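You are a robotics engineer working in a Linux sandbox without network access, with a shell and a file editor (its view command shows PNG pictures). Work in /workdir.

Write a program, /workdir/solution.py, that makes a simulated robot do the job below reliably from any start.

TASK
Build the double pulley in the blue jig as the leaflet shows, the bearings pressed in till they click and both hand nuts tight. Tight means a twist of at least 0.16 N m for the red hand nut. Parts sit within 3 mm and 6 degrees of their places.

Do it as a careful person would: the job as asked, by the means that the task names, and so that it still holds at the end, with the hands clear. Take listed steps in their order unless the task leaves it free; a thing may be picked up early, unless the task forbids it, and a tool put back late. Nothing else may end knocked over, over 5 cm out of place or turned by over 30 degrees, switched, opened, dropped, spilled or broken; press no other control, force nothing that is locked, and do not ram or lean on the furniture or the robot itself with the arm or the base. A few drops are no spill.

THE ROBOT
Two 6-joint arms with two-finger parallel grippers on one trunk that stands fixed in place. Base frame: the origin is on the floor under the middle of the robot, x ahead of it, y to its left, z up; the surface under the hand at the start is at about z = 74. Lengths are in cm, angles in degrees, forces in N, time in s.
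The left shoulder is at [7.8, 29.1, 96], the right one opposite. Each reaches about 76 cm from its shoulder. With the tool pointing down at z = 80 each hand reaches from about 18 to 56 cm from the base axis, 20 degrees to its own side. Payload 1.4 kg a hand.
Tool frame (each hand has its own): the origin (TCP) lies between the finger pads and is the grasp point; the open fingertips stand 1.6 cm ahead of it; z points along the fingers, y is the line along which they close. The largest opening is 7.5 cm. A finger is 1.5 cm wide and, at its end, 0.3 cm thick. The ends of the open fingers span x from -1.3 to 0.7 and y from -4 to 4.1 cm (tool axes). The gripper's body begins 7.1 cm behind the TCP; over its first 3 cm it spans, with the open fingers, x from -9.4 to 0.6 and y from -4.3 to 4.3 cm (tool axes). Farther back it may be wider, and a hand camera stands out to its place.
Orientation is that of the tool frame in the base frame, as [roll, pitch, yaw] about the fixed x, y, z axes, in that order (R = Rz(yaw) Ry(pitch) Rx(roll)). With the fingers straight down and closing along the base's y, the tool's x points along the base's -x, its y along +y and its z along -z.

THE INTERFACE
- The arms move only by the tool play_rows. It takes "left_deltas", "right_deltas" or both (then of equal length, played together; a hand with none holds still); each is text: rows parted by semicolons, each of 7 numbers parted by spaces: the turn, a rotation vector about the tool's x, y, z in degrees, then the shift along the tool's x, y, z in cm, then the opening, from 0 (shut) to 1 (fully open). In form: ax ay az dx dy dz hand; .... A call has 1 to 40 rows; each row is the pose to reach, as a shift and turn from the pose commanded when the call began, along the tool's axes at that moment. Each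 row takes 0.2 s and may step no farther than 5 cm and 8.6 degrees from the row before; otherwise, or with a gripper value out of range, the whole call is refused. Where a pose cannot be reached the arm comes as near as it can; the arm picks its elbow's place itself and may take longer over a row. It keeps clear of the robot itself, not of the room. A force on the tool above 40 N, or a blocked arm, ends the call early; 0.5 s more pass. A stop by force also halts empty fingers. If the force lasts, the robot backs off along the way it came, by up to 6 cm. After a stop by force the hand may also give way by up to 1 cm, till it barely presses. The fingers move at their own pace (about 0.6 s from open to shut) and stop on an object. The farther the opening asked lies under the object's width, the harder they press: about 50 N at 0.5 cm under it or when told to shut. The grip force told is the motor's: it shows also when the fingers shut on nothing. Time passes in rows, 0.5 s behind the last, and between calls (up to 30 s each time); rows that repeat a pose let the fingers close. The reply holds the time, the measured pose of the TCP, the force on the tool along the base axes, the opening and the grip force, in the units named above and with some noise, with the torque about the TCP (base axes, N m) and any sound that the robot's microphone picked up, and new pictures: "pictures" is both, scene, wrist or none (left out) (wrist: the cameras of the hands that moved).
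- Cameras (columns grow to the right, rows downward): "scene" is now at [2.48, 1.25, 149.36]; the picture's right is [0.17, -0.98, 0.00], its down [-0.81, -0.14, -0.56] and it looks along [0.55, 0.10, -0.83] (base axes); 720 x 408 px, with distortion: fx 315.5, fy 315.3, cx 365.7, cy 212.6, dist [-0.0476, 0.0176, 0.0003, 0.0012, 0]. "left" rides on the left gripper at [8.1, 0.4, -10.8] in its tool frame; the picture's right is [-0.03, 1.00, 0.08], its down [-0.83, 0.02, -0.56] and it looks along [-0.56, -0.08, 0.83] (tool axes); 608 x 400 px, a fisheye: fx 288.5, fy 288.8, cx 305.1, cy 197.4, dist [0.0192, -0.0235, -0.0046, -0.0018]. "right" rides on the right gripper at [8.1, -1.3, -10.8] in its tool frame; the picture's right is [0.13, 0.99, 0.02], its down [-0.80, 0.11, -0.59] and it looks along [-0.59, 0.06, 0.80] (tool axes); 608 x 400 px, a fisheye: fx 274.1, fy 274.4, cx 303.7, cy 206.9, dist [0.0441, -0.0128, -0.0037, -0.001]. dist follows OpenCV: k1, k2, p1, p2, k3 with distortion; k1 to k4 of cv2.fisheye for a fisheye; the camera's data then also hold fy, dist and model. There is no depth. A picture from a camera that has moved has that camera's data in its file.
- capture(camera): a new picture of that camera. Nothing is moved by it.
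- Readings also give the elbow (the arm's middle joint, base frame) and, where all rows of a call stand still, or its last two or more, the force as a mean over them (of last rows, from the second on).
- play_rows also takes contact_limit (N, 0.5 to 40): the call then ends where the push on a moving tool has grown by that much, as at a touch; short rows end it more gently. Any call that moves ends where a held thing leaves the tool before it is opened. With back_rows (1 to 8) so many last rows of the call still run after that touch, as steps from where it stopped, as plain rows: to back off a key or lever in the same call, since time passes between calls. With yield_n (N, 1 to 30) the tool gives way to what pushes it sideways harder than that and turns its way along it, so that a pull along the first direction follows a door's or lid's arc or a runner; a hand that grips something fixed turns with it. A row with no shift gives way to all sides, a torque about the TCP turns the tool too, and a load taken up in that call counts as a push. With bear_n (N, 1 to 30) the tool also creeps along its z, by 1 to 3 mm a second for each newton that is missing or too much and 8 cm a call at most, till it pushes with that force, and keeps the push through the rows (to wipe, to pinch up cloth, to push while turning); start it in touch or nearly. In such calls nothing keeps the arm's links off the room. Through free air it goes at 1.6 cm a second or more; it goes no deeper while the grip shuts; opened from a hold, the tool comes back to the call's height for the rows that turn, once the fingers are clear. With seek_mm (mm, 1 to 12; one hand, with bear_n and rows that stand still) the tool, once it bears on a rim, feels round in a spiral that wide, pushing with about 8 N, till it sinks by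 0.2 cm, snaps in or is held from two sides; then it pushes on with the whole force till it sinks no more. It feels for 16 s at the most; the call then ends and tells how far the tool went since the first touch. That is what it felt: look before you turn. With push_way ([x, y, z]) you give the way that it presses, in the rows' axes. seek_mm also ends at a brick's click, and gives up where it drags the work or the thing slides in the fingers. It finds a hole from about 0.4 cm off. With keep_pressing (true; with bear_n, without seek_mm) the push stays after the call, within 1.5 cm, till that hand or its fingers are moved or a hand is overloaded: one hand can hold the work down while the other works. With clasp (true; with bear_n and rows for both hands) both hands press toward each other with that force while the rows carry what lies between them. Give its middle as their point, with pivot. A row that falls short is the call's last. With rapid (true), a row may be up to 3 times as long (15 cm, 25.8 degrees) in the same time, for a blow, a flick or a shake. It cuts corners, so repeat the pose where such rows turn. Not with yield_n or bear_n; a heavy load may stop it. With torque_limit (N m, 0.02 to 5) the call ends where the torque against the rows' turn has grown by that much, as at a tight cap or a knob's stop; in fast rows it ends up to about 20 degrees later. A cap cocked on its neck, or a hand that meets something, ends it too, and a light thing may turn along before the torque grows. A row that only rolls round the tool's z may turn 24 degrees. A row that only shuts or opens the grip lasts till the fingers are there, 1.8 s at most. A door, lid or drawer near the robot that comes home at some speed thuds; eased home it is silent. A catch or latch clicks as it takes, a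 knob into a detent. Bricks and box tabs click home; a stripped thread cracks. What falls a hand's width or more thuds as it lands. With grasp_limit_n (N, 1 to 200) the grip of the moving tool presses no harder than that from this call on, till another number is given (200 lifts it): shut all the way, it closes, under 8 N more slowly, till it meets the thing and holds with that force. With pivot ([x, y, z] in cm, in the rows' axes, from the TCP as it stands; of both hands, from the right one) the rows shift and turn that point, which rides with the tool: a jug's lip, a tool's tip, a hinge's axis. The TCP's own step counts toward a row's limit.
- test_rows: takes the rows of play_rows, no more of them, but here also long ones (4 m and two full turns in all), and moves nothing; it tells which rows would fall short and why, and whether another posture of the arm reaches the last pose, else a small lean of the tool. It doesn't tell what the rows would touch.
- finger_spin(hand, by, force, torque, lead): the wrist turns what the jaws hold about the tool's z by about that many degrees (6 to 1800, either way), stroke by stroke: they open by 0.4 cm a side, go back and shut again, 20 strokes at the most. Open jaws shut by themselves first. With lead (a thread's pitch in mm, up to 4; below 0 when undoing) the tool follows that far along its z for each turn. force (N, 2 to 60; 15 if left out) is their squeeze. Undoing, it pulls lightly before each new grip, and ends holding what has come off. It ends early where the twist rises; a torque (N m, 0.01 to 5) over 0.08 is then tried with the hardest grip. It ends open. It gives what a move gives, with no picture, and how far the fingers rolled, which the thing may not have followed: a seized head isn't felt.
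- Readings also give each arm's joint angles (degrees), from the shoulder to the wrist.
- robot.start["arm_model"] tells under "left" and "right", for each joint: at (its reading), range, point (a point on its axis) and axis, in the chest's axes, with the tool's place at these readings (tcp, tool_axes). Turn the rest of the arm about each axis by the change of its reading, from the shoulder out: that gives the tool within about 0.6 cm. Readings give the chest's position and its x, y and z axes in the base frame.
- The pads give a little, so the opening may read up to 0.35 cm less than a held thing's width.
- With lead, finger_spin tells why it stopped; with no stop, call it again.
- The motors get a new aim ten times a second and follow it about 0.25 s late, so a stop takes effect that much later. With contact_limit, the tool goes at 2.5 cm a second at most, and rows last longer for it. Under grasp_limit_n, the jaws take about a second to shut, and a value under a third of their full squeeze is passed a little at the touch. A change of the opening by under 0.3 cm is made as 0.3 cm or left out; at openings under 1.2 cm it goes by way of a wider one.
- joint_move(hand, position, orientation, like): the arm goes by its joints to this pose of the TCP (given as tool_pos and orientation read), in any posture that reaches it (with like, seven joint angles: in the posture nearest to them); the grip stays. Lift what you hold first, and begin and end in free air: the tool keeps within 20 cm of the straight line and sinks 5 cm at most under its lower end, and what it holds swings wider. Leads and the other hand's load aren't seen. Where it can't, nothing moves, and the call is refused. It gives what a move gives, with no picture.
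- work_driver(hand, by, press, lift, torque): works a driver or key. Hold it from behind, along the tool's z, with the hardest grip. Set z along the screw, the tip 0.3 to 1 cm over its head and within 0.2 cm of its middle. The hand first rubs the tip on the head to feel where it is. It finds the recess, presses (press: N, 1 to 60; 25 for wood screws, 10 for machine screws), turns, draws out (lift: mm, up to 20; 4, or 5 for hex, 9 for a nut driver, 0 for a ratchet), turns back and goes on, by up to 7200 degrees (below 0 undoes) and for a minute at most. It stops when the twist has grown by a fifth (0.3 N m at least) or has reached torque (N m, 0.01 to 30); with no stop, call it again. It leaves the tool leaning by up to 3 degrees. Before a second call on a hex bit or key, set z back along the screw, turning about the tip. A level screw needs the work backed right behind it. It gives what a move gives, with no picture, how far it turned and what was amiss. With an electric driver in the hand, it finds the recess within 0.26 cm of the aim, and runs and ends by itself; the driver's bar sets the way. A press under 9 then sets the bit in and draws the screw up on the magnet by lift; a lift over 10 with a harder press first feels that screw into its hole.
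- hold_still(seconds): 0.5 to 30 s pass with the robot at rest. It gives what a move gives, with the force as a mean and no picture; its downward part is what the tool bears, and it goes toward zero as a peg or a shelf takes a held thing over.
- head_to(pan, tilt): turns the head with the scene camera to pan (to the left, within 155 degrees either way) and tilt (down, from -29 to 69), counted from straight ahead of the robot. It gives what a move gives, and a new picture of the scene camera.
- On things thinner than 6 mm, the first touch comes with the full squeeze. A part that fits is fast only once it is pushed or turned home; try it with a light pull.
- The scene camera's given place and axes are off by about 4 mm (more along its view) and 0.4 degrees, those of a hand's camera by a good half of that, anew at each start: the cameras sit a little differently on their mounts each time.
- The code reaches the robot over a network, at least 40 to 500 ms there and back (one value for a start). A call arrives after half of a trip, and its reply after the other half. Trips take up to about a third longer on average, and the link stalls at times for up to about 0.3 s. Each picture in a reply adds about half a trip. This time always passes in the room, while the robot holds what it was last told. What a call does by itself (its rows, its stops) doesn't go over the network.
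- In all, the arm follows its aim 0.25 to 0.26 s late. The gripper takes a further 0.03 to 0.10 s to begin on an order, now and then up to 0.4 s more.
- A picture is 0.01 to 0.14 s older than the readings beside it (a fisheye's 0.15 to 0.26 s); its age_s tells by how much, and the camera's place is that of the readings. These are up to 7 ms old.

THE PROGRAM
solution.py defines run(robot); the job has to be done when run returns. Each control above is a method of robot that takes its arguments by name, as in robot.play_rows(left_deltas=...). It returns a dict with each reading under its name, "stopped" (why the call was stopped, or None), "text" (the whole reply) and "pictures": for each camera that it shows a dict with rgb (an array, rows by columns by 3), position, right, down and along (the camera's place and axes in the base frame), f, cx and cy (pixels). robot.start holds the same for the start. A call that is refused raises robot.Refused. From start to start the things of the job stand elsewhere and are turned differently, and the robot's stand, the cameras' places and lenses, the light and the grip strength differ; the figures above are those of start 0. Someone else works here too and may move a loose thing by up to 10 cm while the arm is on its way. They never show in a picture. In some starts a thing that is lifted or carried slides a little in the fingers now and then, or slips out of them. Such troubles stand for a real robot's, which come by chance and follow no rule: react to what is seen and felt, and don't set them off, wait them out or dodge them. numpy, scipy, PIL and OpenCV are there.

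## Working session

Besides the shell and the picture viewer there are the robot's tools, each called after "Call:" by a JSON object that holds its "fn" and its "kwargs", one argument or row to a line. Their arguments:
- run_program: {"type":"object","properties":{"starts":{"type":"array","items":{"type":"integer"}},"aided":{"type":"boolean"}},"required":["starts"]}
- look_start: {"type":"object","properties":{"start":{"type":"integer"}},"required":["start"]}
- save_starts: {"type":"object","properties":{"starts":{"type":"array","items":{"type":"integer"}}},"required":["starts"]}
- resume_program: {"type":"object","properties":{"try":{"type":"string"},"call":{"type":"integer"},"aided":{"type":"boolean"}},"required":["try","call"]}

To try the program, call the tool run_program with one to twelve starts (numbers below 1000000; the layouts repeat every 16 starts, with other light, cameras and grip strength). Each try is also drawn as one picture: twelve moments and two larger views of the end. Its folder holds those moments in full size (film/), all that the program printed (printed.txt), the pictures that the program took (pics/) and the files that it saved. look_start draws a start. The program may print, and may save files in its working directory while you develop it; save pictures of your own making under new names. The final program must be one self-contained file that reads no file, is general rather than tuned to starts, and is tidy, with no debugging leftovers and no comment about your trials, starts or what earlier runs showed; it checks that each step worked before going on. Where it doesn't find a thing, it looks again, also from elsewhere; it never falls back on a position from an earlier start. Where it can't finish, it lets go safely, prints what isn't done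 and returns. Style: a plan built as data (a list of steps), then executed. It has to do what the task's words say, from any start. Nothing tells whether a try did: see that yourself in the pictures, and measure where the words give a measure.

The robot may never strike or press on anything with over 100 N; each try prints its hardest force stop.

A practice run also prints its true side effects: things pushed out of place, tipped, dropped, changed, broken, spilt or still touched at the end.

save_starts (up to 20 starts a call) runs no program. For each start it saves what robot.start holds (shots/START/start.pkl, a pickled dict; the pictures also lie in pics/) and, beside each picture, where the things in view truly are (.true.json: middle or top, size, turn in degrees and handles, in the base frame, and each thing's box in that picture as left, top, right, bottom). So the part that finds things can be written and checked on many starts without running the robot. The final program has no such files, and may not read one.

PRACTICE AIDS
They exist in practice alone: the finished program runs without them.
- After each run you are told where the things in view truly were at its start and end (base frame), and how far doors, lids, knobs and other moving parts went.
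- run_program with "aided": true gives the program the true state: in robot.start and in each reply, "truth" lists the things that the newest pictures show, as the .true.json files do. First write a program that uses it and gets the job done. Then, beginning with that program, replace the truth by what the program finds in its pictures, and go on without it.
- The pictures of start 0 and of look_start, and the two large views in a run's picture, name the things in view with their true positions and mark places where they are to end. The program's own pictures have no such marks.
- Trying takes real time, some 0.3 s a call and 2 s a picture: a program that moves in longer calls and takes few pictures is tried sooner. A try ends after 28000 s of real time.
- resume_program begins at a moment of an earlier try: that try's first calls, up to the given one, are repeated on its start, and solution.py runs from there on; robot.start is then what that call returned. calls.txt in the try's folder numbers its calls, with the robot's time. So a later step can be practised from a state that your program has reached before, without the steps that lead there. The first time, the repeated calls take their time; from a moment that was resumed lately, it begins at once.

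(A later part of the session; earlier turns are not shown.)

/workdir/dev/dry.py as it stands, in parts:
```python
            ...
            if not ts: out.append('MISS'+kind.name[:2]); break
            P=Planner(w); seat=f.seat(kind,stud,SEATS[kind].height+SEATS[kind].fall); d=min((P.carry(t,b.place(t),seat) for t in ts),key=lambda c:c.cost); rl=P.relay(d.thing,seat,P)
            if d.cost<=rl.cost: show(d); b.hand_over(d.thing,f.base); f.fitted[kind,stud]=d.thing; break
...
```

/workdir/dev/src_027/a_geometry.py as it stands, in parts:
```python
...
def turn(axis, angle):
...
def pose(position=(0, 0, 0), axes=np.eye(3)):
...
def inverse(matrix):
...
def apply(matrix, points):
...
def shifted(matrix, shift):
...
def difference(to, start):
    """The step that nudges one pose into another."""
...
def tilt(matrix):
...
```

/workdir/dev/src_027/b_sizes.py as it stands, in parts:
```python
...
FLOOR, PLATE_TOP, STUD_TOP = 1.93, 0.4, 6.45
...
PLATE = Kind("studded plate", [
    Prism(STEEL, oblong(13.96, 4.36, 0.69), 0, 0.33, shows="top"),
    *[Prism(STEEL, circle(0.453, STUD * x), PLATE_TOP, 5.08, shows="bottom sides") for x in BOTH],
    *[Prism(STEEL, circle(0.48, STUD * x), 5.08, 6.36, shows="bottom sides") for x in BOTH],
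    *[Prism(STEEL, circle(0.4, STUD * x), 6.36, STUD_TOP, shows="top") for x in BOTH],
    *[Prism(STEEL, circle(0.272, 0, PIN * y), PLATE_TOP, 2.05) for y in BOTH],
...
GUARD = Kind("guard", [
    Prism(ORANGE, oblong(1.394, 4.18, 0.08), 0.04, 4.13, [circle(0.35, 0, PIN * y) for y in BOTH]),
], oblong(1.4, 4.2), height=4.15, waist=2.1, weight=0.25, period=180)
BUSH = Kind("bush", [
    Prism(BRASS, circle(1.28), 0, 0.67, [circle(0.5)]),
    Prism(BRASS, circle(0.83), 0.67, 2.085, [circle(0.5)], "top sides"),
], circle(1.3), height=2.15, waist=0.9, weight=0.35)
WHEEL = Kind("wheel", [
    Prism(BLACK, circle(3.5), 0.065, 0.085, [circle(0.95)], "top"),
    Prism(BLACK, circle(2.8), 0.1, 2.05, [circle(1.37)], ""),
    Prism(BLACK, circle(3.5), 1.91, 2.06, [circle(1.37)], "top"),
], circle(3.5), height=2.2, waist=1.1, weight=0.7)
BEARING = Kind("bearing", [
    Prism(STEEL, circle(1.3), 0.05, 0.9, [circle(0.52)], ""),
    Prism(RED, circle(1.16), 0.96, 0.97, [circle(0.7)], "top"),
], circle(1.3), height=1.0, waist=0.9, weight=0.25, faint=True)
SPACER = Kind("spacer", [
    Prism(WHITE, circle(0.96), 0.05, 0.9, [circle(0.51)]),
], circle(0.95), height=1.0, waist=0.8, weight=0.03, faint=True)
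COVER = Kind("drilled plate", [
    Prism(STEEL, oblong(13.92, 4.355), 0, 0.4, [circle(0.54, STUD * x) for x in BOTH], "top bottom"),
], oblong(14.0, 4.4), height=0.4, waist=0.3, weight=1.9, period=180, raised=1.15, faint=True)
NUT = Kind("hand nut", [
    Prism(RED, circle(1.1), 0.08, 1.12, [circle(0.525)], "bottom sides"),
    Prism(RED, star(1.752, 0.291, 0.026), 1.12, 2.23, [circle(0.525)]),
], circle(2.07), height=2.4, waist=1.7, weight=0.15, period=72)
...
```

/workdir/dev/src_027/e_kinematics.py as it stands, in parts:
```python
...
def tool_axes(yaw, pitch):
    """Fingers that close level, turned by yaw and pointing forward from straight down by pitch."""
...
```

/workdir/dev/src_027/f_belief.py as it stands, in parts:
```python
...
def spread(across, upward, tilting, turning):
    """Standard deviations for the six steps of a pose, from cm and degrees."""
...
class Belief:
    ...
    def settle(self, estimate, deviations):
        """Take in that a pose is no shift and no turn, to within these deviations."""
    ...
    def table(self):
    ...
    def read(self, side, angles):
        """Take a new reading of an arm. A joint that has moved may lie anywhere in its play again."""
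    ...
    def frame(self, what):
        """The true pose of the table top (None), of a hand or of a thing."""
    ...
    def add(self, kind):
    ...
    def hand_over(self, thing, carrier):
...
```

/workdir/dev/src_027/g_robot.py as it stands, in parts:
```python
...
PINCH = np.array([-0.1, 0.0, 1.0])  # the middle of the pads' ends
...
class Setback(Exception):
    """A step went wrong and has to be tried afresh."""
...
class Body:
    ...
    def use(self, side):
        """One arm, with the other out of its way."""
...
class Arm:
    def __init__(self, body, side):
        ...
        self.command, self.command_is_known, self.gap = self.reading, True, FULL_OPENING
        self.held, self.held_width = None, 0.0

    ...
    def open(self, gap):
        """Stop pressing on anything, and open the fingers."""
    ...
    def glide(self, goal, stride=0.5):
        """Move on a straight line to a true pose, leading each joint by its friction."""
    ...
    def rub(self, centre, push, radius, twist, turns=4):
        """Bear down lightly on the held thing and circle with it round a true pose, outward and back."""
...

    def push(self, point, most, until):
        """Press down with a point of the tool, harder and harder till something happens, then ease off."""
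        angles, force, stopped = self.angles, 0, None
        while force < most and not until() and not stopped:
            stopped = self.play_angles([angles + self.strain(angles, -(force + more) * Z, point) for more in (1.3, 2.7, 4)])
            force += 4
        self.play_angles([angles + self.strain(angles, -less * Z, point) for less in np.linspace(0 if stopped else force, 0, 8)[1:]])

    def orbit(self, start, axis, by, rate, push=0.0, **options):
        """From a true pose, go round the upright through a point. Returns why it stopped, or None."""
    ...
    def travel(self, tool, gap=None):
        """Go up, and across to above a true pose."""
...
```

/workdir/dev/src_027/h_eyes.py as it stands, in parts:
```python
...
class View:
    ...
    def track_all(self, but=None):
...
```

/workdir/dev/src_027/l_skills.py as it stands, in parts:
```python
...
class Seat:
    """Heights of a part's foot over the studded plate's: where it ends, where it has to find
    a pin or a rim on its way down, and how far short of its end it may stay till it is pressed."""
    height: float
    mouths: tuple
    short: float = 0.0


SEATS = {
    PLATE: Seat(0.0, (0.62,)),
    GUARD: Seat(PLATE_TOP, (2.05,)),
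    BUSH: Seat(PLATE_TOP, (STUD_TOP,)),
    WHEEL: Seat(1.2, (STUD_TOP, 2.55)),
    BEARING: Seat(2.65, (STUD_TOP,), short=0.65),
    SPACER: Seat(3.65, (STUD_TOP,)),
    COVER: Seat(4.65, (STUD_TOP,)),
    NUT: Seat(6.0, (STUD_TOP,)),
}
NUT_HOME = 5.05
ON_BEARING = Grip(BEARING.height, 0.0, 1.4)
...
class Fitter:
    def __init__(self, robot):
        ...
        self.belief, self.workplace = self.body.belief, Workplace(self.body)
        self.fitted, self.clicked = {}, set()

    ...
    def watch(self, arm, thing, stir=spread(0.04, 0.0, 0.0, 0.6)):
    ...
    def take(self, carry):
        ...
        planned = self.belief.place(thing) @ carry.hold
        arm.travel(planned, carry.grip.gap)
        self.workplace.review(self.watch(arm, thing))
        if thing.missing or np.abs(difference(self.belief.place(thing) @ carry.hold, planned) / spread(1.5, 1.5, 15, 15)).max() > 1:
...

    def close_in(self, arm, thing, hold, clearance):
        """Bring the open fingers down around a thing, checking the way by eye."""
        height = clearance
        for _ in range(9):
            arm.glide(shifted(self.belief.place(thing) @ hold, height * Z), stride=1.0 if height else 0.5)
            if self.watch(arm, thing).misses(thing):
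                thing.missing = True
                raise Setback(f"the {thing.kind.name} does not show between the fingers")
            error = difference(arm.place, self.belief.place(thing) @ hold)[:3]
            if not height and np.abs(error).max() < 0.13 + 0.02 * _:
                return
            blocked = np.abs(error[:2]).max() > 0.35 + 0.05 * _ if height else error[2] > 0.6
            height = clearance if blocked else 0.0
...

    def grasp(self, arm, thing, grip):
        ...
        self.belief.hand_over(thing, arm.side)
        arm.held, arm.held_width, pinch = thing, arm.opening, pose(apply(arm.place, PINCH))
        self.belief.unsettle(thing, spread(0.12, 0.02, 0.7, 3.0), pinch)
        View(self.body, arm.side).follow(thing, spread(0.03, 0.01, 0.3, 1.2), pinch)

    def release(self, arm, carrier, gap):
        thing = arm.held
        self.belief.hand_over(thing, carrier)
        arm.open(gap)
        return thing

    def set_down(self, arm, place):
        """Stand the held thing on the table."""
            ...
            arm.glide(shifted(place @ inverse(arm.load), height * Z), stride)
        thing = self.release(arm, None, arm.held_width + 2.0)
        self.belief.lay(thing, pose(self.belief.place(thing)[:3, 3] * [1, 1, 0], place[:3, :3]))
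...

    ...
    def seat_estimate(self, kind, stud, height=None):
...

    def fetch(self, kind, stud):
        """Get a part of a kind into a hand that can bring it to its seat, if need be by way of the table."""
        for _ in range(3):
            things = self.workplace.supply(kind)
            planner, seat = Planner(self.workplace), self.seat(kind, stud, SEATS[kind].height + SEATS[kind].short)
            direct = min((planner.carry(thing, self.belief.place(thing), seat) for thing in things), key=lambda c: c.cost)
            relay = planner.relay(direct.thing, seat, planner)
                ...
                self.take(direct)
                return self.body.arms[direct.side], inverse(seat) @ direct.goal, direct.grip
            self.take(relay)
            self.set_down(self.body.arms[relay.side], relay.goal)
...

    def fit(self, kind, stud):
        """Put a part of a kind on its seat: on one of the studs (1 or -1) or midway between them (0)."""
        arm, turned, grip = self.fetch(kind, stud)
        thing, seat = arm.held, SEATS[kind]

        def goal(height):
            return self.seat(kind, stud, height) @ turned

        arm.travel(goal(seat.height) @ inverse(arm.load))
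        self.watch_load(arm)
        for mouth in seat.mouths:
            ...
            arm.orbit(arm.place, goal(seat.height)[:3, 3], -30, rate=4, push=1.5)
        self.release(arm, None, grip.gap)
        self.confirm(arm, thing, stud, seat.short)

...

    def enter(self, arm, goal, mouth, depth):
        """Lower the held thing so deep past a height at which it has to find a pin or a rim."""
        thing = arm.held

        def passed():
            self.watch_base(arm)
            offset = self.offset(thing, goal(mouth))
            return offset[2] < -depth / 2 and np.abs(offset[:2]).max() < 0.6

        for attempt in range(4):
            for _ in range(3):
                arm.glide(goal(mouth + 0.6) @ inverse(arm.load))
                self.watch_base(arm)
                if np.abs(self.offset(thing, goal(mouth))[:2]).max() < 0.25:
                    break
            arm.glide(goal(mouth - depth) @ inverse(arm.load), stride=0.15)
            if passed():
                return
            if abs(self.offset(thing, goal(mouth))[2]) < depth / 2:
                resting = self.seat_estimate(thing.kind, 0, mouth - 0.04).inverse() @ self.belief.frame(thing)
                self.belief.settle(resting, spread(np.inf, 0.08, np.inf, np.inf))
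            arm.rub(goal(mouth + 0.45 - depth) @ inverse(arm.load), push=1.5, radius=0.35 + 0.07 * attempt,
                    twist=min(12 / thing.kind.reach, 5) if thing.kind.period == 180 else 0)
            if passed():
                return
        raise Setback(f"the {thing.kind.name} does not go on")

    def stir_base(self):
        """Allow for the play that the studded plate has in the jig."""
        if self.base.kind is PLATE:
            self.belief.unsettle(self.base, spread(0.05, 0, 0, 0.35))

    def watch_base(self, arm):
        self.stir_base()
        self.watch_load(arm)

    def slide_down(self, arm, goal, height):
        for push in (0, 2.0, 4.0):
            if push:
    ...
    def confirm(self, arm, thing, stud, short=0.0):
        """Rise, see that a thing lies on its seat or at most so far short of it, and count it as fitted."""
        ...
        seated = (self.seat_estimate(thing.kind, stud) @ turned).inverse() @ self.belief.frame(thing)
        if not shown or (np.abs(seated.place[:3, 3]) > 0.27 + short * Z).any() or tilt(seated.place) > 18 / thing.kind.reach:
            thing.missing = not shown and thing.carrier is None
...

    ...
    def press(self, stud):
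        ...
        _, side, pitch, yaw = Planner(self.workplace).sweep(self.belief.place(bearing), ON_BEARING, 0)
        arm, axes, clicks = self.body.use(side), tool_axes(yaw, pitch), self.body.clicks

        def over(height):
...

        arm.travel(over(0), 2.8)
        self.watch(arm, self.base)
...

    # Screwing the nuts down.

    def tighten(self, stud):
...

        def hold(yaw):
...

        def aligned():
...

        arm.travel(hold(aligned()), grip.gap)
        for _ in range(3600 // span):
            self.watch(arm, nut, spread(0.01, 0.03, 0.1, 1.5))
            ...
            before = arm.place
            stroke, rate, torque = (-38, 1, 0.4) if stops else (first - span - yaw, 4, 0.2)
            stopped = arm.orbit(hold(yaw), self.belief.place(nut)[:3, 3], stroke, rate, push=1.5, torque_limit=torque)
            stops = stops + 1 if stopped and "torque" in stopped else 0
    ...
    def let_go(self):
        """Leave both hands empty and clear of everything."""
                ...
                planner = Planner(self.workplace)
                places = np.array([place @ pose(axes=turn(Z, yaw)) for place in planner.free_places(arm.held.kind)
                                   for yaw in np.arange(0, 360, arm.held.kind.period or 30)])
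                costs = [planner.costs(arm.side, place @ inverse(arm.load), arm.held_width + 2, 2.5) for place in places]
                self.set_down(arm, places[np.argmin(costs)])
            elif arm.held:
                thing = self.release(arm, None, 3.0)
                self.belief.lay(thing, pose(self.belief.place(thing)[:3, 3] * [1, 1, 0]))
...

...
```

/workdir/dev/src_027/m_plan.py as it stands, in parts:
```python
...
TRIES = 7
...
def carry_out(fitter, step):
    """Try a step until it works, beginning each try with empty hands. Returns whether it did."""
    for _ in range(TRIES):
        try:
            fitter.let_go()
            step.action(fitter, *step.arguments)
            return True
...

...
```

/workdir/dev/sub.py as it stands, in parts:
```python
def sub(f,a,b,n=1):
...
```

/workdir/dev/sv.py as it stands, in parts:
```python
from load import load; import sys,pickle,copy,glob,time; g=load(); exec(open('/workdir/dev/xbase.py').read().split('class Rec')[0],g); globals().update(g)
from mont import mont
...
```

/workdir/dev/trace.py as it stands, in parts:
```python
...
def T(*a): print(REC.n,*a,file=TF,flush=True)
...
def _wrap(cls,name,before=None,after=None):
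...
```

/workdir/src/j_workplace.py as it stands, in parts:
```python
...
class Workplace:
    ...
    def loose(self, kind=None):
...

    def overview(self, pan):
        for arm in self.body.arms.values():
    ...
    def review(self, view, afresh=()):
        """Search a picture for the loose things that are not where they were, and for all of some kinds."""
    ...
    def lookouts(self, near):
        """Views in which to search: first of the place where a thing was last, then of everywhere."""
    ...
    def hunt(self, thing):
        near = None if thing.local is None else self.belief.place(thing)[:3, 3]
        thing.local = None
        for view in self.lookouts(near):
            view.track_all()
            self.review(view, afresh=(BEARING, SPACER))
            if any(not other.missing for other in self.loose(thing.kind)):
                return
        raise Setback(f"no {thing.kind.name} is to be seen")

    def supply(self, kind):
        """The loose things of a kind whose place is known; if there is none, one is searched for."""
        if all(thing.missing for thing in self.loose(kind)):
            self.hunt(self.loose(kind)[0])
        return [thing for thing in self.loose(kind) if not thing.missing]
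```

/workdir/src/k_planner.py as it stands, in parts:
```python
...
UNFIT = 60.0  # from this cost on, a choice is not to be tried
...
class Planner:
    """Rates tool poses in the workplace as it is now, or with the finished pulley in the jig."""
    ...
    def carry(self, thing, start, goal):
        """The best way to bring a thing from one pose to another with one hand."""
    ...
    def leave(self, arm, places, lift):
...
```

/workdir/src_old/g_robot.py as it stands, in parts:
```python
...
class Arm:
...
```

```bash
cd /workdir/dev && python3 - <<'E'
from sub import sub
f='src/l_skills.py'
sub(f,'''    """Heights of a part's foot over the studded plate's: where it ends, where it has to find
    a pin or a rim on its way down, and how far short of its end it may stay till it is pressed."""
    height: float
    mouths: tuple
    short: float = 0.0
''','''    """Where a part belongs. Heights are those of its foot over the studded plate's."""
    height: float
    mouths: tuple  # the heights at which it has to find a pin or a rim on its way down
    lean: float  # how far it may seem to lean when it lies right
    play: float = 0.6  # how far aside it can be once it is past a mouth
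    short: float = 0.0  # how far short of its end it may stay till it is pressed
''')
sub(f,'''    PLATE: Seat(0.0, (0.62,)),
    GUARD: Seat(PLATE_TOP, (2.05,)),
    BUSH: Seat(PLATE_TOP, (STUD_TOP,)),
    WHEEL: Seat(1.2, (STUD_TOP, 2.55)),
    BEARING: Seat(2.65, (STUD_TOP,), short=0.65),
    SPACER: Seat(3.65, (STUD_TOP,)),
    COVER: Seat(4.65, (STUD_TOP,)),
    NUT: Seat(6.0, (STUD_TOP,)),
''','''    PLATE: Seat(0.0, (0.52,), lean=1.4, play=0.3),
    GUARD: Seat(PLATE_TOP, (2.05,), lean=5),
    BUSH: Seat(PLATE_TOP, (STUD_TOP,), lean=10),
    WHEEL: Seat(1.2, (STUD_TOP, 2.55), lean=5),
    BEARING: Seat(2.65, (STUD_TOP,), lean=14, short=0.65),
    SPACER: Seat(3.65, (STUD_TOP,), lean=14),
    COVER: Seat(4.65, (STUD_TOP,), lean=3),
    NUT: Seat(6.0, (STUD_TOP,), lean=8),
''')
sub(f,'''        arm.travel(planned, carry.grip.gap)
''','''        self.tried.append(planned)
        arm.travel(planned, carry.grip.gap)
''')
sub(f,'''self.fitted, self.clicked = {}, set()''','''self.fitted, self.clicked, self.tried = {}, set(), []''')
sub(f,'''        arm.held, arm.held_width, pinch = thing, arm.opening, pose(apply(arm.place, PINCH))
''','''        arm.held, arm.grip, arm.held_width, pinch = thing, grip, arm.opening, pose(apply(arm.place, PINCH))
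''')
sub('src/g_robot.py','self.held, self.held_width = None, 0.0','self.held, self.grip, self.held_width = None, None, 0.0')
sub(f,'''        height = clearance
        for _ in range(9):''','''        height = clearance
        for attempt in range(9):''')
sub(f,'0.13 + 0.02 * _:','0.13 + 0.02 * attempt:')
sub(f,'0.35 + 0.05 * _ if','0.35 + 0.05 * attempt if')
sub(f,'''    def release(self, arm, carrier, gap):
        thing = arm.held
        self.belief.hand_over(thing, carrier)
        arm.open(gap)
''','''    def release(self, arm):
        thing = arm.held
        self.belief.hand_over(thing, None)
        arm.open(arm.grip.gap)
''')
sub(f,'self.release(arm, None, arm.held_width + 2.0)','self.release(arm)')
sub(f,'''                return self.body.arms[direct.side], inverse(seat) @ direct.goal, direct.grip
''','''                return self.body.arms[direct.side]
''')
sub(f,'''    def fetch(self, kind, stud):
        """Get a part of a kind into a hand that can bring it to its seat, if need be by way of the table."""
        for _ in range(3):
            things = self.workplace.supply(kind)
            planner, seat = Planner(self.workplace), self.seat(kind, stud, SEATS[kind].height + SEATS[kind].short)
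''','''    def landing(self, kind, stud):
        return self.seat(kind, stud, SEATS[kind].height + SEATS[kind].short)

    def fetch(self, kind, stud):
        """Get a part of a kind into a hand that can bring it to its seat, if need be by way of the table."""
        for _ in range(3):
            things = self.workplace.supply(kind)
            planner, seat = Planner(self.workplace), self.landing(kind, stud)
''')
sub(f,'''        arm, turned, grip = self.fetch(kind, stud)
        thing, seat = arm.held, SEATS[kind]

        def goal(height):
            return self.seat(kind, stud, height) @ turned

        arm.travel(goal(seat.height) @ inverse(arm.load))
''','''        arm = self.fetch(kind, stud)
        thing, seat = arm.held, SEATS[kind]
        cost, landing = Planner(self.workplace).leave(arm, [self.landing(kind, stud)], lift=7)
        if cost > UNFIT:
            raise Setback(f"the {kind.name} sits badly in the fingers")
        turned = inverse(self.landing(kind, stud)) @ landing

        def goal(height):
            return self.seat(kind, stud, height) @ turned

        self.tried.append(landing @ inverse(arm.load))
        arm.travel(landing @ inverse(arm.load))
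''')
sub(f,'''        self.release(arm, None, grip.gap)
        self.confirm''','''        self.release(arm)
        self.confirm''')
s=open('/workdir/'+f).read()
a=s.index('    def enter(self'); b=s.index('    def stir_base')
s=s[:a]+'''    def enter(self, arm, goal, mouth, depth):
        """Lower the held thing so deep past a height at which it has to find a pin or a rim."""
        thing, seat, drift = arm.held, SEATS[arm.held.kind], np.zeros(3)

        def lower():
            arm.glide(shifted(goal(mouth - depth), -drift) @ inverse(arm.load), stride=0.15)

        def passed():
            self.watch_base(arm)
            offset = self.offset(thing, goal(mouth))
            return offset[2] < -depth / 2 and np.abs(offset[:2]).max() < seat.play

        for attempt in range(5):
            for _ in range(3):
                arm.glide(goal(mouth + 0.65) @ inverse(arm.load))
                self.watch_base(arm)
                if np.abs(self.offset(thing, goal(mouth))[:2]).max() < 0.25:
                    break
            lower()
            if passed():
                return
            miss = self.offset(thing, goal(mouth))[:3]
            drift += miss * [1, 1, 0] / (attempt + 2)
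            if abs(miss[2]) < depth / 2 and thing.kind is not PLATE:
                resting = self.seat_estimate(thing.kind, 0, mouth - 0.04).inverse() @ self.belief.frame(thing)
                self.belief.settle(resting, spread(np.inf, 0.08, np.inf, np.inf))
            level = mouth + self.offset(thing, goal(mouth))[2] - 0.15 * depth
            arm.rub(goal(level) @ inverse(arm.load), push=1.0 + depth, radius=0.35 + 0.07 * attempt,
                    twist=min(12 / thing.kind.reach, 5) if thing.kind.period == 180 else 0)
            if passed():
                return
            if self.offset(thing, goal(level))[2] < 0:
                lower()
                if passed():
                    return
        raise Setback(f"the {thing.kind.name} does not go on")

'''+s[b:]
a=s.index('        arm.travel(over(0), 2.8)'); b=s.index('    # Screwing')
s=s[:a]+'''        self.tried.append(over(0))
        arm.travel(over(0), 2.8)
        for force in (8, 40):
            if stud not in self.clicked:
                self.straddle(arm, bearing, over)
                if arm.push(tip, force):
                    self.clicked.add(stud)
                arm.open(2.8)
        if stud not in self.clicked:
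            raise Setback("the bearing did not click")
        self.confirm(arm, bearing, stud)

    def straddle(self, arm, bearing, over):
        """Set the fingertips on a bearing; `over` gives the tool's pose for a height above it."""
        def look():
            self.watch(arm, bearing, spread(0.005, 0.04, 0.5, 0))
            return np.abs(difference(arm.place, over(0))[:3])

        look()
        for attempt in range(5):
            arm.glide(over(0.6), stride=0.7)
            if look()[:2].max() < 0.3 + 0.1 * attempt:
                arm.gap = ON_BEARING.gap
                arm.glide(over(-0.1), stride=0.15)
                if look().max() < 0.16 + 0.04 * attempt:
                    return
        raise Setback("the fingertips do not get on the bearing")

'''+s[b:]
open('/workdir/'+f,'w').write(s)
sub(f,"arm, axes, clicks = self.body.use(side), tool_axes(yaw, pitch), self.body.clicks","arm, axes = self.body.use(side), tool_axes(yaw, pitch)")
sub(f,"tilt(seated.place) > 18 / thing.kind.reach:","tilt(seated.place) > SEATS[thing.kind].lean:")
sub(f,'''                places = np.array([place @ pose(axes=turn(Z, yaw)) for place in planner.free_places(arm.held.kind)
                                   for yaw in np.arange(0, 360, arm.held.kind.period or 30)])
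                costs = [planner.costs(arm.side, place @ inverse(arm.load), arm.held_width + 2, 2.5) for place in places]
                self.set_down(arm, places[np.argmin(costs)])
''','''                self.set_down(arm, planner.leave(arm, planner.free_places(arm.held.kind), lift=2.5)[1])
''')
sub(f,"self.release(arm, None, 3.0)","self.release(arm)")
sub(f,'''        arm.travel(hold(aligned()), grip.gap)
''','''        self.tried.append(hold(aligned()))
        arm.travel(hold(aligned()), grip.gap)
''')
sub(f,'''stroke, rate, torque = (-38, 1, 0.4) if stops else (first - span - yaw, 4, 0.2)''','''stroke, rate, push, torque = (-38, 1, 4.0, 0.4) if stops else (first - span - yaw, 4, 2.5, 0.2)''')
sub(f,'''stroke, rate, push=1.5, torque_limit=torque)''','''stroke, rate, push, torque_limit=torque)''')
sub('src/g_robot.py','''    def push(self, point, most, until):
        """Press down with a point of the tool, harder and harder till something happens, then ease off."""
        angles, force, stopped = self.angles, 0, None
        while force < most and not until() and not stopped:''','''    def push(self, point, most):
        """Press down with a point of the tool, harder and harder, then ease off. Returns whether it clicked."""
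        angles, clicks, force, stopped = self.angles, self.body.clicks, 0, None
        while force < most and self.body.clicks == clicks and not stopped:''')
sub('src/g_robot.py','''np.linspace(0 if stopped else force, 0, 8)[1:]])
''','''np.linspace(0 if stopped else force, 0, 8)[1:]])
        return self.body.clicks > clicks
''')
sub('src/m_plan.py','''    for _ in range(TRIES):
        try:
            fitter.let_go()
''','''    fitter.tried = []
    for _ in range(TRIES):
        try:
            fitter.let_go()
            fitter.workplace.failed = list(fitter.tried)
''')
sub('src/j_workplace.py','''        thing.local = None
        for view in self.lookouts(near):
            view.track_all()
            self.review(view, afresh=(BEARING, SPACER))
            if any(not other.missing for other in self.loose(thing.kind)):
                return
''','''        thing.local, count = None, len(self.at_hand(thing.kind))
        for view in self.lookouts(near):
            view.track_all()
            self.review(view, afresh=(BEARING, SPACER))
            if len(self.at_hand(thing.kind)) > count:
                return
''')
sub('src/j_workplace.py','''        if all(thing.missing for thing in self.loose(kind)):
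            self.hunt(self.loose(kind)[0])
        return [thing for thing in self.loose(kind) if not thing.missing]
''','''        if not self.at_hand(kind):
            self.hunt(self.loose(kind)[0])
        return self.at_hand(kind)
''')
sub('src/j_workplace.py','''    def overview(self''','''    def at_hand(self, kind):
        return [thing for thing in self.loose(kind) if not thing.missing]

    def overview(self''')
sub(f,'''                thing.missing = True
            elif not arm.gap:''','''                thing.missing = True
                self.workplace.hunt(thing)
            elif not arm.gap:''')
E
cat >> trace.py <<'E'
_wrap(Arm,'rub',before=lambda *a,**k:T('  rub'))
_wrap(Arm,'push',after=lambda r,a,p,m:T('  push',m,r))
E
./build.sh; sed -i 's/SEATS\[kind\].fall/SEATS[kind].short/' dry.py; cat sv.py | head -20
```

```text
1966 solution.py
from load import load; import sys,pickle,copy,glob,time; g=load(); exec(open('/workdir/dev/xbase.py').read().split('class Rec')[0],g); globals().update(g)
from mont import mont
STARTS=[0,1,2,3,4,5,7,8,9,10,12,13]
def logof(s): return pickle.load(open(f'/workdir/runs/024_start{s}/log.pkl','rb'))
def bodyat(r):
    class R: start=r
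    body=Body(R)
    for s,a in body.arms.items(): body.belief.read(s,a.angles)
    return body
KN={v:k for k,v in TN.items()}
def truths(s):
    out=[]
    for c,kw,r in logof(s):
        for t in r.get('truth',[]):
            if t['name'] in KN and not any(np.linalg.norm(np.subtract(t['centre'],u['centre']))<.5 for k,u in out): out.append((KN[t['name']],t))
    return out
```

```bash
cd /workdir/dev && timeout 560 python3 dry.py 0 1 3 4 5 7 8 10 13 2>&1 | tail -20
```

```text
0 13s stL15:0 guL15:0 buL15:0 buL20:0 whL20:1 whR35:4 beL20:2 MISSbe spL15:0 spL20:0 drL35:4 haL15:1 haR40:5 | 1l15 0l15 2l30 0l20
1 17s GguL35:9>42,30 stL40:5 guL25:2 buL20:0 buR25:1 whL20:1 whR30:2 beL20:2 beR30:3 spL20:0 spR30:2 *drR40:27>42,-18 drL35:4 haL25:1 haL30:5 | 2l30 0l20 368r30 1r30
3 16s stR35:5 guR25:2 buR25:1 *buL15:4>32,2 buR15:0 whR25:2 whR20:1 beR25:2 beR35:4 spR25:1 spR20:0 *drR34:57>37,-7 drR20:4 haR25:2 *haL15:4>38,-7 haR20:0 | 253r30 1r25 1r25 0r15
4 12s stR15:0 guR15:0 buR15:0 buR30:2 whR15:1 whR40:7 beR15:2 beR20:2 spR15:0 spR20:0 drR15:2 haR15:0 haR25:2 | 1r15 0r15 1r15 0r15
5 14s stR35:4 guR30:3 buR15:0 buR15:0 whR20:1 *whL15:4>38,0 whR15:0 beR20:2 beR40:7 spR20:0 spR10:0 drR15:2 haR20:0 haR15:0 | 1r25 0r20 1r15 0r15
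7 16s stL25:1 guL35:5 buL20:0 buR25:1 whL20:1 whL30:2 beL20:2 beL30:3 spL20:0 spR30:2 *drR15:15>40,-13 drL35:4 haL25:1 haR30:2 | 2l30 0l20 373r30 1r30
8 14s GspL25:6>40,10 stL30:3 guL20:1 buL20:0 buL25:1 whL20:1 whR30:2 beL20:2 MISSbe spL20:0 spL25:1 drR45:9 haL25:1 haL30:2 | 1l25 0l20 266l30 1l30
10 14s GbeR35:6>42,6 stR50:13 guR20:0 buR25:1 buR35:3 whR25:1 *whL25:5>44,-2 whR15:1 beR25:2 beR20:4 spR30:2 *spL15:4>38,0 spR15:0 drR30:3 haR25:2 haR20:0 | 238r30 1r25 1r20 0r15
13 16s GwhL40:9>40,11 stL20:0 guL25:1 buL20:0 buL25:1 whL20:1 whL40:6 beL20:2 beR40:6 spL20:0 spL25:1 *drR40:18>40,6 drL20:5 haL25:1 haL30:2 | 2l30 0l20 256l30 1l30
```

Call:
{"fn": "run_program", "kwargs": {
  "starts": [10,11,13,14,19,1,2,5],
  "aided": true
}}

```text
start 10: the program ran to its end; ended at 1965 s after 943 calls; force stops 0; side effects: none; picture: runs/029_start10/film.png
truly, at the start (base frame, cm): studded side plate middle [71.2, 2.0, 76.3], turned 64.0 degrees; orange cable guard middle [35.3, -33.8, 75.2], turned 55.0 degrees; drilled side plate middle [52.0, -45.6, 74.6], turned -43.0 degrees; brass bush middle [44.9, -32.0, 74.2], turned 1.0 degrees; black pulley wheel middle [61.6, 21.4, 74.2], turned 39.0 degrees; white spacer middle [44.0, 23.9, 73.6], turned -79.0 degrees; brass bush middle [46.1, 17.5, 74.2], turned -35.0 degrees; black pulley wheel middle [40.3, -53.2, 74.2], turned 40.0 degrees; white spacer middle [61.1, -50.1, 73.6], turned -151.0 degrees; ball bearing middle [51.2, 21.7, 73.6], turned -159.0 degrees; red hand nut middle [42.8, -37.3, 74.3], turned 31.0 degrees; ball bearing middle [67.1, -17.0, 73.6], turned 151.0 degrees; red hand nut middle [37.9, -8.9, 74.3], turned 174.0 degrees; plate rest middle [51.5, -45.7, 73.8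], turned -79.0 degrees
truly, at the end (base frame, cm): studded side plate middle [56.3, -16.0, 78.2], turned 76.0 degrees; orange cable guard middle [56.3, -16.0, 77.5], turned 76.0 degrees; drilled side plate middle [56.3, -16.0, 79.7], turned 76.0 degrees; black pulley wheel middle [55.3, -20.3, 77.3], turned -12.0 degrees; white spacer middle [57.3, -11.7, 79.0], turned -128.0 degrees; black pulley wheel middle [57.4, -11.7, 77.3], turned 123.0 degrees; white spacer middle [55.3, -20.3, 79.0], turned -108.0 degrees; ball bearing middle [55.3, -20.3, 78.1], turned 140.0 degrees; red hand nut middle [55.3, -20.4, 81.1], turned -54.0 degrees; ball bearing middle [57.4, -11.7, 78.1], turned 126.0 degrees; red hand nut middle [57.5, -11.6, 81.1], turned 34.0 degrees; plate rest middle [51.5, -45.8, 73.8], turned -79.0 degrees
To lay the studded plate in the jig: the studded plate does not go on.
To lay the studded plate in the jig: the right arm was stopped: stopped in row 11 (right hand): the held thing left the tool; the commanded pose is now the measured one.
To lay the studded plate in the jig: the studded plate does not go on.
To put the second wheel on: the left arm was stopped: stopped in row 8 (left hand): the held thing left the tool; the commanded pose is now the measured one.
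To put the second spacer on: no hand can get at the spacer.
The pulley is built.

start 11: the program ran to its end; ended at 1910 s after 765 calls; force stops 0; side effects: none; picture: runs/029_start11/film.png
truly, at the start (base frame, cm): studded side plate middle [57.1, 7.8, 76.6], turned 115.0 degrees; orange cable guard middle [59.4, -3.6, 75.5], turned -4.0 degrees; drilled side plate middle [54.7, -36.1, 75.0], turned 88.0 degrees; brass bush middle [37.6, -11.3, 74.6], turned -126.0 degrees; black pulley wheel middle [58.5, 23.3, 74.6], turned -76.0 degrees; white spacer middle [34.7, 10.1, 74.1], turned -59.0 degrees; brass bush middle [62.4, 0.0, 74.6], turned 11.0 degrees; black pulley wheel middle [26.1, -42.2, 74.6], turned -22.0 degrees; white spacer middle [31.3, -14.9, 74.1], turned -64.0 degrees; ball bearing middle [34.7, -5.1, 74.1], turned 136.0 degrees; red hand nut middle [49.4, 24.1, 74.7], turned -70.0 degrees; ball bearing middle [47.7, -36.0, 74.1], turned 120.0 degrees; red hand nut middle [28.7, -34.1, 74.7], turned 132.0 degrees; plate rest middle [54.5, -35.6, 74.2], turned -67.0 degrees
truly, at the end (base frame, cm): studded side plate middle [49.1, -9.6, 78.5], turned 80.0 degrees; orange cable guard middle [49.2, -9.6, 77.8], turned 79.0 degrees; drilled side plate middle [49.1, -9.5, 79.9], turned -99.0 degrees; black pulley wheel middle [48.4, -13.8, 77.6], turned -114.0 degrees; black pulley wheel middle [49.8, -5.3, 77.6], turned 100.0 degrees; ball bearing middle [48.4, -13.8, 78.4], turned 106.0 degrees; red hand nut middle [48.5, -13.7, 81.3], turned 15.0 degrees; ball bearing middle [49.8, -5.3, 78.4], turned 139.0 degrees; red hand nut middle [49.8, -5.5, 81.3], turned -114.0 degrees; yellow weight plate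 middle [50.6, 72.8, 77.3], turned -10.0 degrees; red weight plate middle [51.4, 77.2, 79.1], turned -10.0 degrees; plate rest middle [54.4, -35.6, 74.2], turned -67.0 degrees; blue weight plate middle [52.1, 81.5, 78.1], turned -10.0 degrees
To tighten the first hand nut: the hand nut does not get tight.
The pulley is built.

start 13: the program ran to its end; ended at 3244 s after 1424 calls; force stops 0; side effects: none; picture: runs/029_start13/film.png
truly, at the start (base frame, cm): studded side plate middle [61.2, 44.2, 76.4], turned 137.0 degrees; orange cable guard middle [49.7, 25.5, 75.3], turned 74.0 degrees; drilled side plate middle [64.1, -8.1, 74.5], turned 35.0 degrees; brass bush middle [41.2, 36.3, 74.3], turned -64.0 degrees; black pulley wheel middle [68.6, 25.6, 74.3], turned -165.0 degrees; white spacer middle [44.9, 4.3, 73.7], turned -12.0 degrees; brass bush middle [36.5, 26.2, 74.3], turned 148.0 degrees; black pulley wheel middle [66.5, 10.2, 74.3], turned -104.0 degrees; white spacer middle [49.2, 33.3, 73.7], turned -104.0 degrees; ball bearing middle [46.7, -26.1, 73.7], turned -76.0 degrees; red hand nut middle [41.6, 46.5, 74.4], turned -18.0 degrees; ball bearing middle [33.6, 4.4, 73.7], turned -39.0 degrees; red hand nut middle [44.8, -5.6, 74.4], turned -135.0 degrees; plate rest middle [64.3, -8.7, 73.8], turned -122.0 degrees
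truly, at the end (base frame, cm): studded side plate middle [55.1, 11.7, 78.4], turned 92.0 degrees; orange cable guard middle [55.2, 11.7, 77.6], turned 93.0 degrees; drilled side plate middle [55.2, 11.6, 79.9], turned -88.0 degrees; black pulley wheel middle [55.4, 7.1, 77.5], turned 142.0 degrees; black pulley wheel middle [54.9, 16.3, 77.5], turned -143.0 degrees; red hand nut middle [55.3, 7.0, 81.4], turned -90.0 degrees; red hand nut middle [54.9, 16.1, 81.4], turned -104.0 degrees
To put the second bush on: the left arm was stopped: stopped in row 5 (left hand): the held thing left the tool; the commanded pose is now the measured one.
To put the second bearing on: the bearing is not where it was.
To put the second spacer on: the spacer does not show between the fingers.
To lay the drilled plate on: the right arm was stopped: stopped in row 13 (right hand): the held thing left the tool; the commanded pose is now the measured one.
To tighten the first hand nut: the hand nut does not get tight.
To tighten the first hand nut: the hand nut does not get tight.
To tighten the first hand nut: the hand nut does not get tight.
To tighten the first hand nut: the hand nut does not get tight.
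The pulley is built.

start 14: the program ran to its end; ended at 1806 s after 728 calls; force stops 0; side effects: none; picture: runs/029_start14/film.png
truly, at the start (base frame, cm): studded side plate middle [48.6, 33.6, 77.6], turned 165.0 degrees; orange cable guard middle [34.5, 22.7, 76.5], turned -18.0 degrees; drilled side plate middle [60.0, -13.3, 75.8], turned 78.0 degrees; brass bush middle [50.9, 16.9, 75.5], turned -48.0 degrees; black pulley wheel middle [56.8, -1.7, 75.5], turned -95.0 degrees; white spacer middle [53.0, 3.8, 74.9], turned 148.0 degrees; brass bush middle [43.6, -42.8, 75.5], turned 158.0 degrees; black pulley wheel middle [51.8, -22.4, 75.5], turned -93.0 degrees; white spacer middle [49.5, -9.9, 74.9], turned -9.0 degrees; ball bearing middle [39.6, 30.6, 74.9], turned -93.0 degrees; red hand nut middle [35.8, -6.3, 75.6], turned 78.0 degrees; ball bearing middle [53.1, -31.9, 74.9], turned 5.0 degrees; red hand nut middle [27.9, 28.3, 75.6], turned -94.0 degrees
truly, at the end (base frame, cm): studded side plate middle [46.5, 2.6, 79.5], turned 102.0 degrees; orange cable guard middle [46.6, 2.6, 78.8], turned -78.0 degrees; drilled side plate middle [46.5, 2.6, 81.0], turned 102.0 degrees; black pulley wheel middle [45.6, 6.9, 78.6], turned -82.0 degrees; black pulley wheel middle [47.5, -1.8, 78.6], turned -37.0 degrees; red hand nut middle [45.5, 6.8, 82.4], turned -135.0 degrees; red hand nut middle [47.5, -1.6, 82.4], turned 81.0 degrees
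To press the first bearing in till it clicks: the fingertips do not get on the bearing.
The pulley is built.

start 19: the program ran to its end; ended at 667 s after 390 calls; force stops 0; side effects: none; picture: runs/029_start19/film.png
truly, at the start (base frame, cm): studded side plate middle [65.0, -10.1, 77.8], turned -63.0 degrees; orange cable guard middle [36.4, 13.8, 76.7], turned -152.0 degrees; drilled side plate middle [64.2, -33.1, 76.0], turned 95.0 degrees; brass bush middle [50.3, 13.5, 75.7], turned 149.0 degrees; black pulley wheel middle [53.3, -27.6, 75.7], turned 138.0 degrees; white spacer middle [38.5, 0.4, 75.1], turned -28.0 degrees; brass bush middle [47.0, 8.6, 75.7], turned 109.0 degrees; black pulley wheel middle [49.2, -36.7, 75.7], turned 53.0 degrees; white spacer middle [35.8, -20.0, 75.1], turned -123.0 degrees; ball bearing middle [33.7, 23.0, 75.1], turned -160.0 degrees; red hand nut middle [46.5, 22.5, 75.8], turned -73.0 degrees; ball bearing middle [44.4, -8.5, 75.1], turned 109.0 degrees; red hand nut middle [39.4, -24.6, 75.8], turned 55.0 degrees
truly, at the end (base frame, cm): studded side plate middle [52.7, -8.6, 79.8], turned -89.0 degrees; orange cable guard middle [52.7, -8.6, 79.0], turned 90.0 degrees; drilled side plate middle [65.3, -34.0, 74.8], turned 108.0 degrees; brass bush middle [52.7, -13.1, 78.1], turned 125.0 degrees; black pulley wheel middle [52.6, -4.1, 78.9], turned -164.0 degrees; white spacer middle [52.6, -13.1, 80.6], turned -53.0 degrees; brass bush middle [52.6, -4.0, 78.1], turned 86.0 degrees; black pulley wheel middle [52.7, -13.1, 78.9], turned 131.0 degrees; white spacer middle [52.6, -4.0, 80.6], turned -117.0 degrees; ball bearing middle [52.7, -13.1, 79.7], turned 169.0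 degrees; red hand nut middle [46.5, 22.5, 75.8], turned -73.0 degrees; ball bearing middle [52.6, -4.1, 79.7], turned 121.0 degrees; red hand nut middle [39.4, -24.6, 75.8], turned 55.0 degrees; yellow weight plate middle [39.4, 72.8, 78.3], turned 1.0 degrees; red weight plate middle [39.3, 77.2, 80.2], turned 1.0 degrees; blue weight plate middle [39.3, 81.6, 79.1], turned 1.0 degrees
To lay the drilled plate on: the fingers shut to 0.3 cm, which does not suit the drilled plate.
To lay the drilled plate on: the fingers do not get round the drilled plate.
To lay the drilled plate on: the fingers do not get round the drilled plate.
To lay the drilled plate on: the fingers do not get round the drilled plate.
To lay the drilled plate on: no hand can get at the drilled plate.
To lay the drilled plate on: no hand can get at the drilled plate.
To lay the drilled plate on: no hand can get at the drilled plate.
Not done: lay the drilled plate on; put the first hand nut on; put the second hand nut on; tighten the first hand nut; tighten the second hand nut.

start 1: the program ran to its end; ended at 4173 s after 1748 calls; force stops 0; side effects: none; picture: runs/029_start1/film.png
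truly, at the start (base frame, cm): studded side plate middle [68.4, 36.3, 76.5], turned -79.0 degrees; orange cable guard middle [61.0, 4.1, 75.4], turned -94.0 degrees; drilled side plate middle [63.6, -17.7, 74.9], turned 129.0 degrees; brass bush middle [40.8, -10.3, 74.4], turned -8.0 degrees; black pulley wheel middle [37.1, -22.2, 74.5], turned -22.0 degrees; white spacer middle [35.7, -1.6, 73.9], turned 32.0 degrees; brass bush middle [52.2, -15.7, 74.4], turned 50.0 degrees; black pulley wheel middle [51.8, 39.2, 74.5], turned 120.0 degrees; white spacer middle [64.6, -30.4, 73.9], turned 3.0 degrees; ball bearing middle [38.2, 14.8, 73.9], turned -141.0 degrees; red hand nut middle [41.5, 11.4, 74.6], turned -169.0 degrees; ball bearing middle [32.1, 10.3, 73.9], turned -139.0 degrees; red hand nut middle [27.9, 33.8, 74.6], turned -88.0 degrees
truly, at the end (base frame, cm): studded side plate middle [52.6, 3.8, 78.4], turned -82.0 degrees; orange cable guard middle [52.6, 3.8, 77.7], turned -83.0 degrees; drilled side plate middle [52.6, 3.7, 79.9], turned 98.0 degrees; black pulley wheel middle [53.3, -0.6, 77.5], turned 27.0 degrees; black pulley wheel middle [52.0, 8.2, 77.5], turned 35.0 degrees; red hand nut middle [52.0, 8.3, 81.4], turned 111.0 degrees; red hand nut middle [53.2, -0.5, 81.4], turned 112.0 degrees
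To tighten the first hand nut: the hand nut does not get tight.
To tighten the first hand nut: the hand nut does not get tight.
To tighten the first hand nut: the hand nut does not get tight.
To tighten the first hand nut: the hand nut does not get tight.
To tighten the first hand nut: the hand nut does not get tight.
The pulley is built.

start 2: the program ran to its end; ended at 3758 s after 1545 calls; force stops 0; side effects: none; picture: runs/029_start2/film.png
truly, at the start (base frame, cm): studded side plate middle [44.0, 27.6, 76.7], turned 93.0 degrees; orange cable guard middle [39.5, 16.6, 75.6], turned -167.0 degrees; drilled side plate middle [58.3, -20.5, 74.9], turned -59.0 degrees; brass bush middle [42.1, -29.9, 74.6], turned -147.0 degrees; black pulley wheel middle [38.6, 3.4, 74.6], turned -119.0 degrees; white spacer middle [33.3, -4.6, 74.0], turned -68.0 degrees; brass bush middle [33.7, -25.7, 74.6], turned 105.0 degrees; black pulley wheel middle [35.3, -39.1, 74.6], turned 70.0 degrees; white spacer middle [32.3, -0.3, 74.0], turned 154.0 degrees; ball bearing middle [60.7, 18.9, 74.0], turned -12.0 degrees; red hand nut middle [31.4, 17.8, 74.7], turned -14.0 degrees; ball bearing middle [58.1, -3.9, 74.0], turned 62.0 degrees; red hand nut middle [41.1, -8.9, 74.7], turned -11.0 degrees; plate rest middle [58.4, -20.2, 74.1], turned -76.0 degrees
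truly, at the end (base frame, cm): studded side plate middle [51.4, -0.3, 78.7], turned 87.0 degrees; orange cable guard middle [51.5, -0.3, 77.9], turned -94.0 degrees; drilled side plate middle [51.4, -0.4, 80.2], turned 87.0 degrees; black pulley wheel middle [51.8, 4.2, 77.8], turned -125.0 degrees; black pulley wheel middle [51.2, -4.8, 77.8], turned 137.0 degrees; ball bearing middle [51.8, 4.2, 78.6], turned -69.0 degrees; red hand nut middle [51.3, -4.8, 81.7], turned 11.0 degrees; ball bearing middle [51.2, -4.8, 78.6], turned 101.0 degrees; red hand nut middle [51.7, 4.4, 81.7], turned 82.0 degrees; yellow weight plate middle [44.2, 81.9, 77.2], turned -4.0 degrees; red weight plate middle [44.5, 86.3, 79.1], turned -4.0 degrees
To put the first bearing on: the fingers shut to 0.0 cm, which does not suit the bearing.
To put the first bearing on: the bearing does not show between the fingers.
To put the first spacer on: the fingers shut to 0.0 cm, which does not suit the spacer.
To tighten the second hand nut: the hand nut does not get tight.
To tighten the second hand nut: the hand nut does not get tight.
To tighten the second hand nut: the hand nut does not get tight.
To tighten the second hand nut: the hand nut does not get tight.
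The pulley is built.

start 5: the program ran to its end; ended at 1760 s after 775 calls; force stops 0; side effects: none; picture: runs/029_start5/film.png
truly, at the start (base frame, cm): studded side plate middle [59.7, 4.7, 78.0], turned -132.0 degrees; orange cable guard middle [61.9, -22.0, 76.9], turned 30.0 degrees; drilled side plate middle [50.6, -37.9, 76.3], turned 116.0 degrees; brass bush middle [39.1, -15.8, 76.0], turned 114.0 degrees; black pulley wheel middle [43.6, 20.2, 76.0], turned 150.0 degrees; white spacer middle [30.8, -50.0, 75.5], turned -123.0 degrees; brass bush middle [36.3, -0.8, 76.0], turned 19.0 degrees; black pulley wheel middle [31.3, -33.7, 76.0], turned -33.0 degrees; white spacer middle [28.3, -27.8, 75.5], turned 120.0 degrees; ball bearing middle [62.1, -6.1, 75.5], turned 67.0 degrees; red hand nut middle [30.0, -11.6, 76.1], turned 144.0 degrees; ball bearing middle [41.4, -34.8, 75.5], turned 87.0 degrees; red hand nut middle [47.6, -58.6, 76.1], turned 95.0 degrees; plate rest middle [50.9, -38.4, 75.6], turned -75.0 degrees
truly, at the end (base frame, cm): studded side plate middle [51.3, -16.9, 79.9], turned -101.0 degrees; orange cable guard middle [51.2, -16.9, 79.2], turned 80.0 degrees; drilled side plate middle [51.2, -16.9, 81.3], turned -101.0 degrees; black pulley wheel middle [50.4, -21.1, 79.0], turned 133.0 degrees; white spacer middle [52.0, -12.7, 80.7], turned -47.0 degrees; brass bush middle [50.4, -21.2, 78.2], turned -22.0 degrees; black pulley wheel middle [52.0, -12.7, 79.0], turned 46.0 degrees; white spacer middle [50.4, -21.1, 80.7], turned 88.0 degrees; ball bearing middle [50.4, -21.1, 79.8], turned 65.0 degrees; red hand nut middle [50.6, -21.1, 82.7], turned -1.0 degrees; ball bearing middle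 [52.0, -12.7, 79.8], turned 133.0 degrees; red hand nut middle [52.1, -12.6, 82.7], turned 59.0 degrees; yellow weight plate middle [54.1, 65.4, 78.7], turned -11.0 degrees; red weight plate middle [54.9, 69.8, 80.5], turned -11.0 degrees; plate rest middle [50.9, -38.4, 75.6], turned -75.0 degrees; blue weight plate middle [55.8, 74.1, 79.5], turned -11.0 degrees
To put the second bearing on: the bearing does not show between the fingers.
To put the second bearing on: the bearing does not show between the fingers.
To tighten the first hand nut: the fingers missed the hand nut.
To tighten the first hand nut: the fingers missed the hand nut.
The pulley is built.
```

```bash
cd /workdir && cat > dev/nut.py <<'E'
import sys,re,glob
for d in sorted(glob.glob('/workdir/runs/'+sys.argv[1])):
    on=False; out=[]
    for l in open(d+'/trace.txt'):
        if ' STEP ' in l:
            on='tighten' in l
            if on: out.append('\n  |'+l.split()[0])
        elif on:
            m=re.match(r'\d+\s+(\w+).*base\[(\S+) (\S+) (\S+)\] y(\S+) t(\S+)',l)
            if m: out.append(f"{float(m.group(4))*100-500:.0f}"+(f"t{float(m.group(6)):.0f}" if float(m.group(6))>3 else '')+('?' if ' NO ' in l else ''))
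            elif 'SETBACK' in l: out.append('SB')
            elif 'STOP' in l: out.append('S')
            elif 'sweep' in l: sw=l.split('sweep')[1].split(); out=out[:-1] if out and out[-1].startswith('<') else out; out.append(f"<{sw[0]} {sw[2][1]} {sw[3]}{sw[4][:-1]}>")
    if out: print(d.split('/')[-1],*out)
E
python3 dev/nut.py '029_start1[0134]';  python3 dev/nut.py '029_start5'; python3 dev/steps.py '029*' 'hand nut on' confi
```

```text
029_start10 
  |654 <72 r 30,48> 81 79 81 76 73 70 67 63 60 59 55 52 49 47 45 42 39 38 33 30 27 23 21 18 15 15 11 9 3 
  |839 <144 r 20,84> 83 83 77 71 66 60 54 49 43 37 30 25 19 13 11 10
029_start11 
  |471 <144 r 25,96> 107 102 97 90 85 78 72 66 61 55 49 43 37 32 26 20 14 12 7 5 10 6 10 6 11 SB <144 r 15,96> 5 11 5 
  |648 <144 r 15,96> 105 110 105 96 90 84 77 69 63 57 49 43 37 31 24 18 13 10 12
029_start13 
  |509 <144 l 20,60> 85 79 74 68 61 55 49 43 37 31 25 18 13 11 9 7 5 6 7 7 9 5 5 9 8 SB <144 l 15,48> 4 3 6 6 7 7 8 5 7 9 7 6 9 7 10 8 8 7 10 8 7 6 8 5 8 SB <144 l 30,48> 8 10 15 10 14 11 12 9 10 9 10 9 11 9 12 10 10 9 11 10 11 10 11 9 10 SB <144 l 20,36> 7 8 8 8 7 8 8 8 9 9 9 8 8 8 8 9 9 10 9 8 9 10 9 8 8 SB <72 l 20,-12> 11 15 16 
  |1158 <72 l 25,12> 79 77 77 72 69 66 63 60 58 56 52 50 47 44 42 38 35 33 30 28 24 22 19 16 12 8 14 4 7 6 8 6 8 5 8 6 11 2 5 4 6 5
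029_start14 
  |513 <144 l 15,48> 96 91 86 79 73 67 61 55 49 42 37 31 25 18 12 10 12 
  |619 <144 r 30,108> 95 93 87 81 76 69 63 57 51 45 38 32 26 20 14 15 8
029_start5 
  |478 <144 r 30,96> 121 137 129 114 108 103 96 91 86 80 75 SB <144 r 20,96> 123t4 SB <144 r 25,84> 58 61 55 50 43 37 30 23 18 14 14 
  |627 <144 r 15,84> 116 112 106 99 94 87 81 75 69 64 58 51 47 41 35 28 22 17 12 13 7 5 10 10
29/1 c(1.0,-.2,5.92)||c(-.3,.4,5.85)
29/10 c(.5,1.1,5.83)||c(-.2,.4,5.83)
29/11 c(.5,.3,5.98)||c(.0,-.3,6.03)
29/13 c(1.2,-.4,5.93)||c(-.4,.1,5.82)
29/14 c(.9,-.8,5.95)||c(-.1,.1,5.95)
29/2 c(1.6,-.2,6.17)||c(-.1,-.8,6.07)
29/5 Rc(1.1,.6,6.15)||c(.7,-.7,6.10)
```

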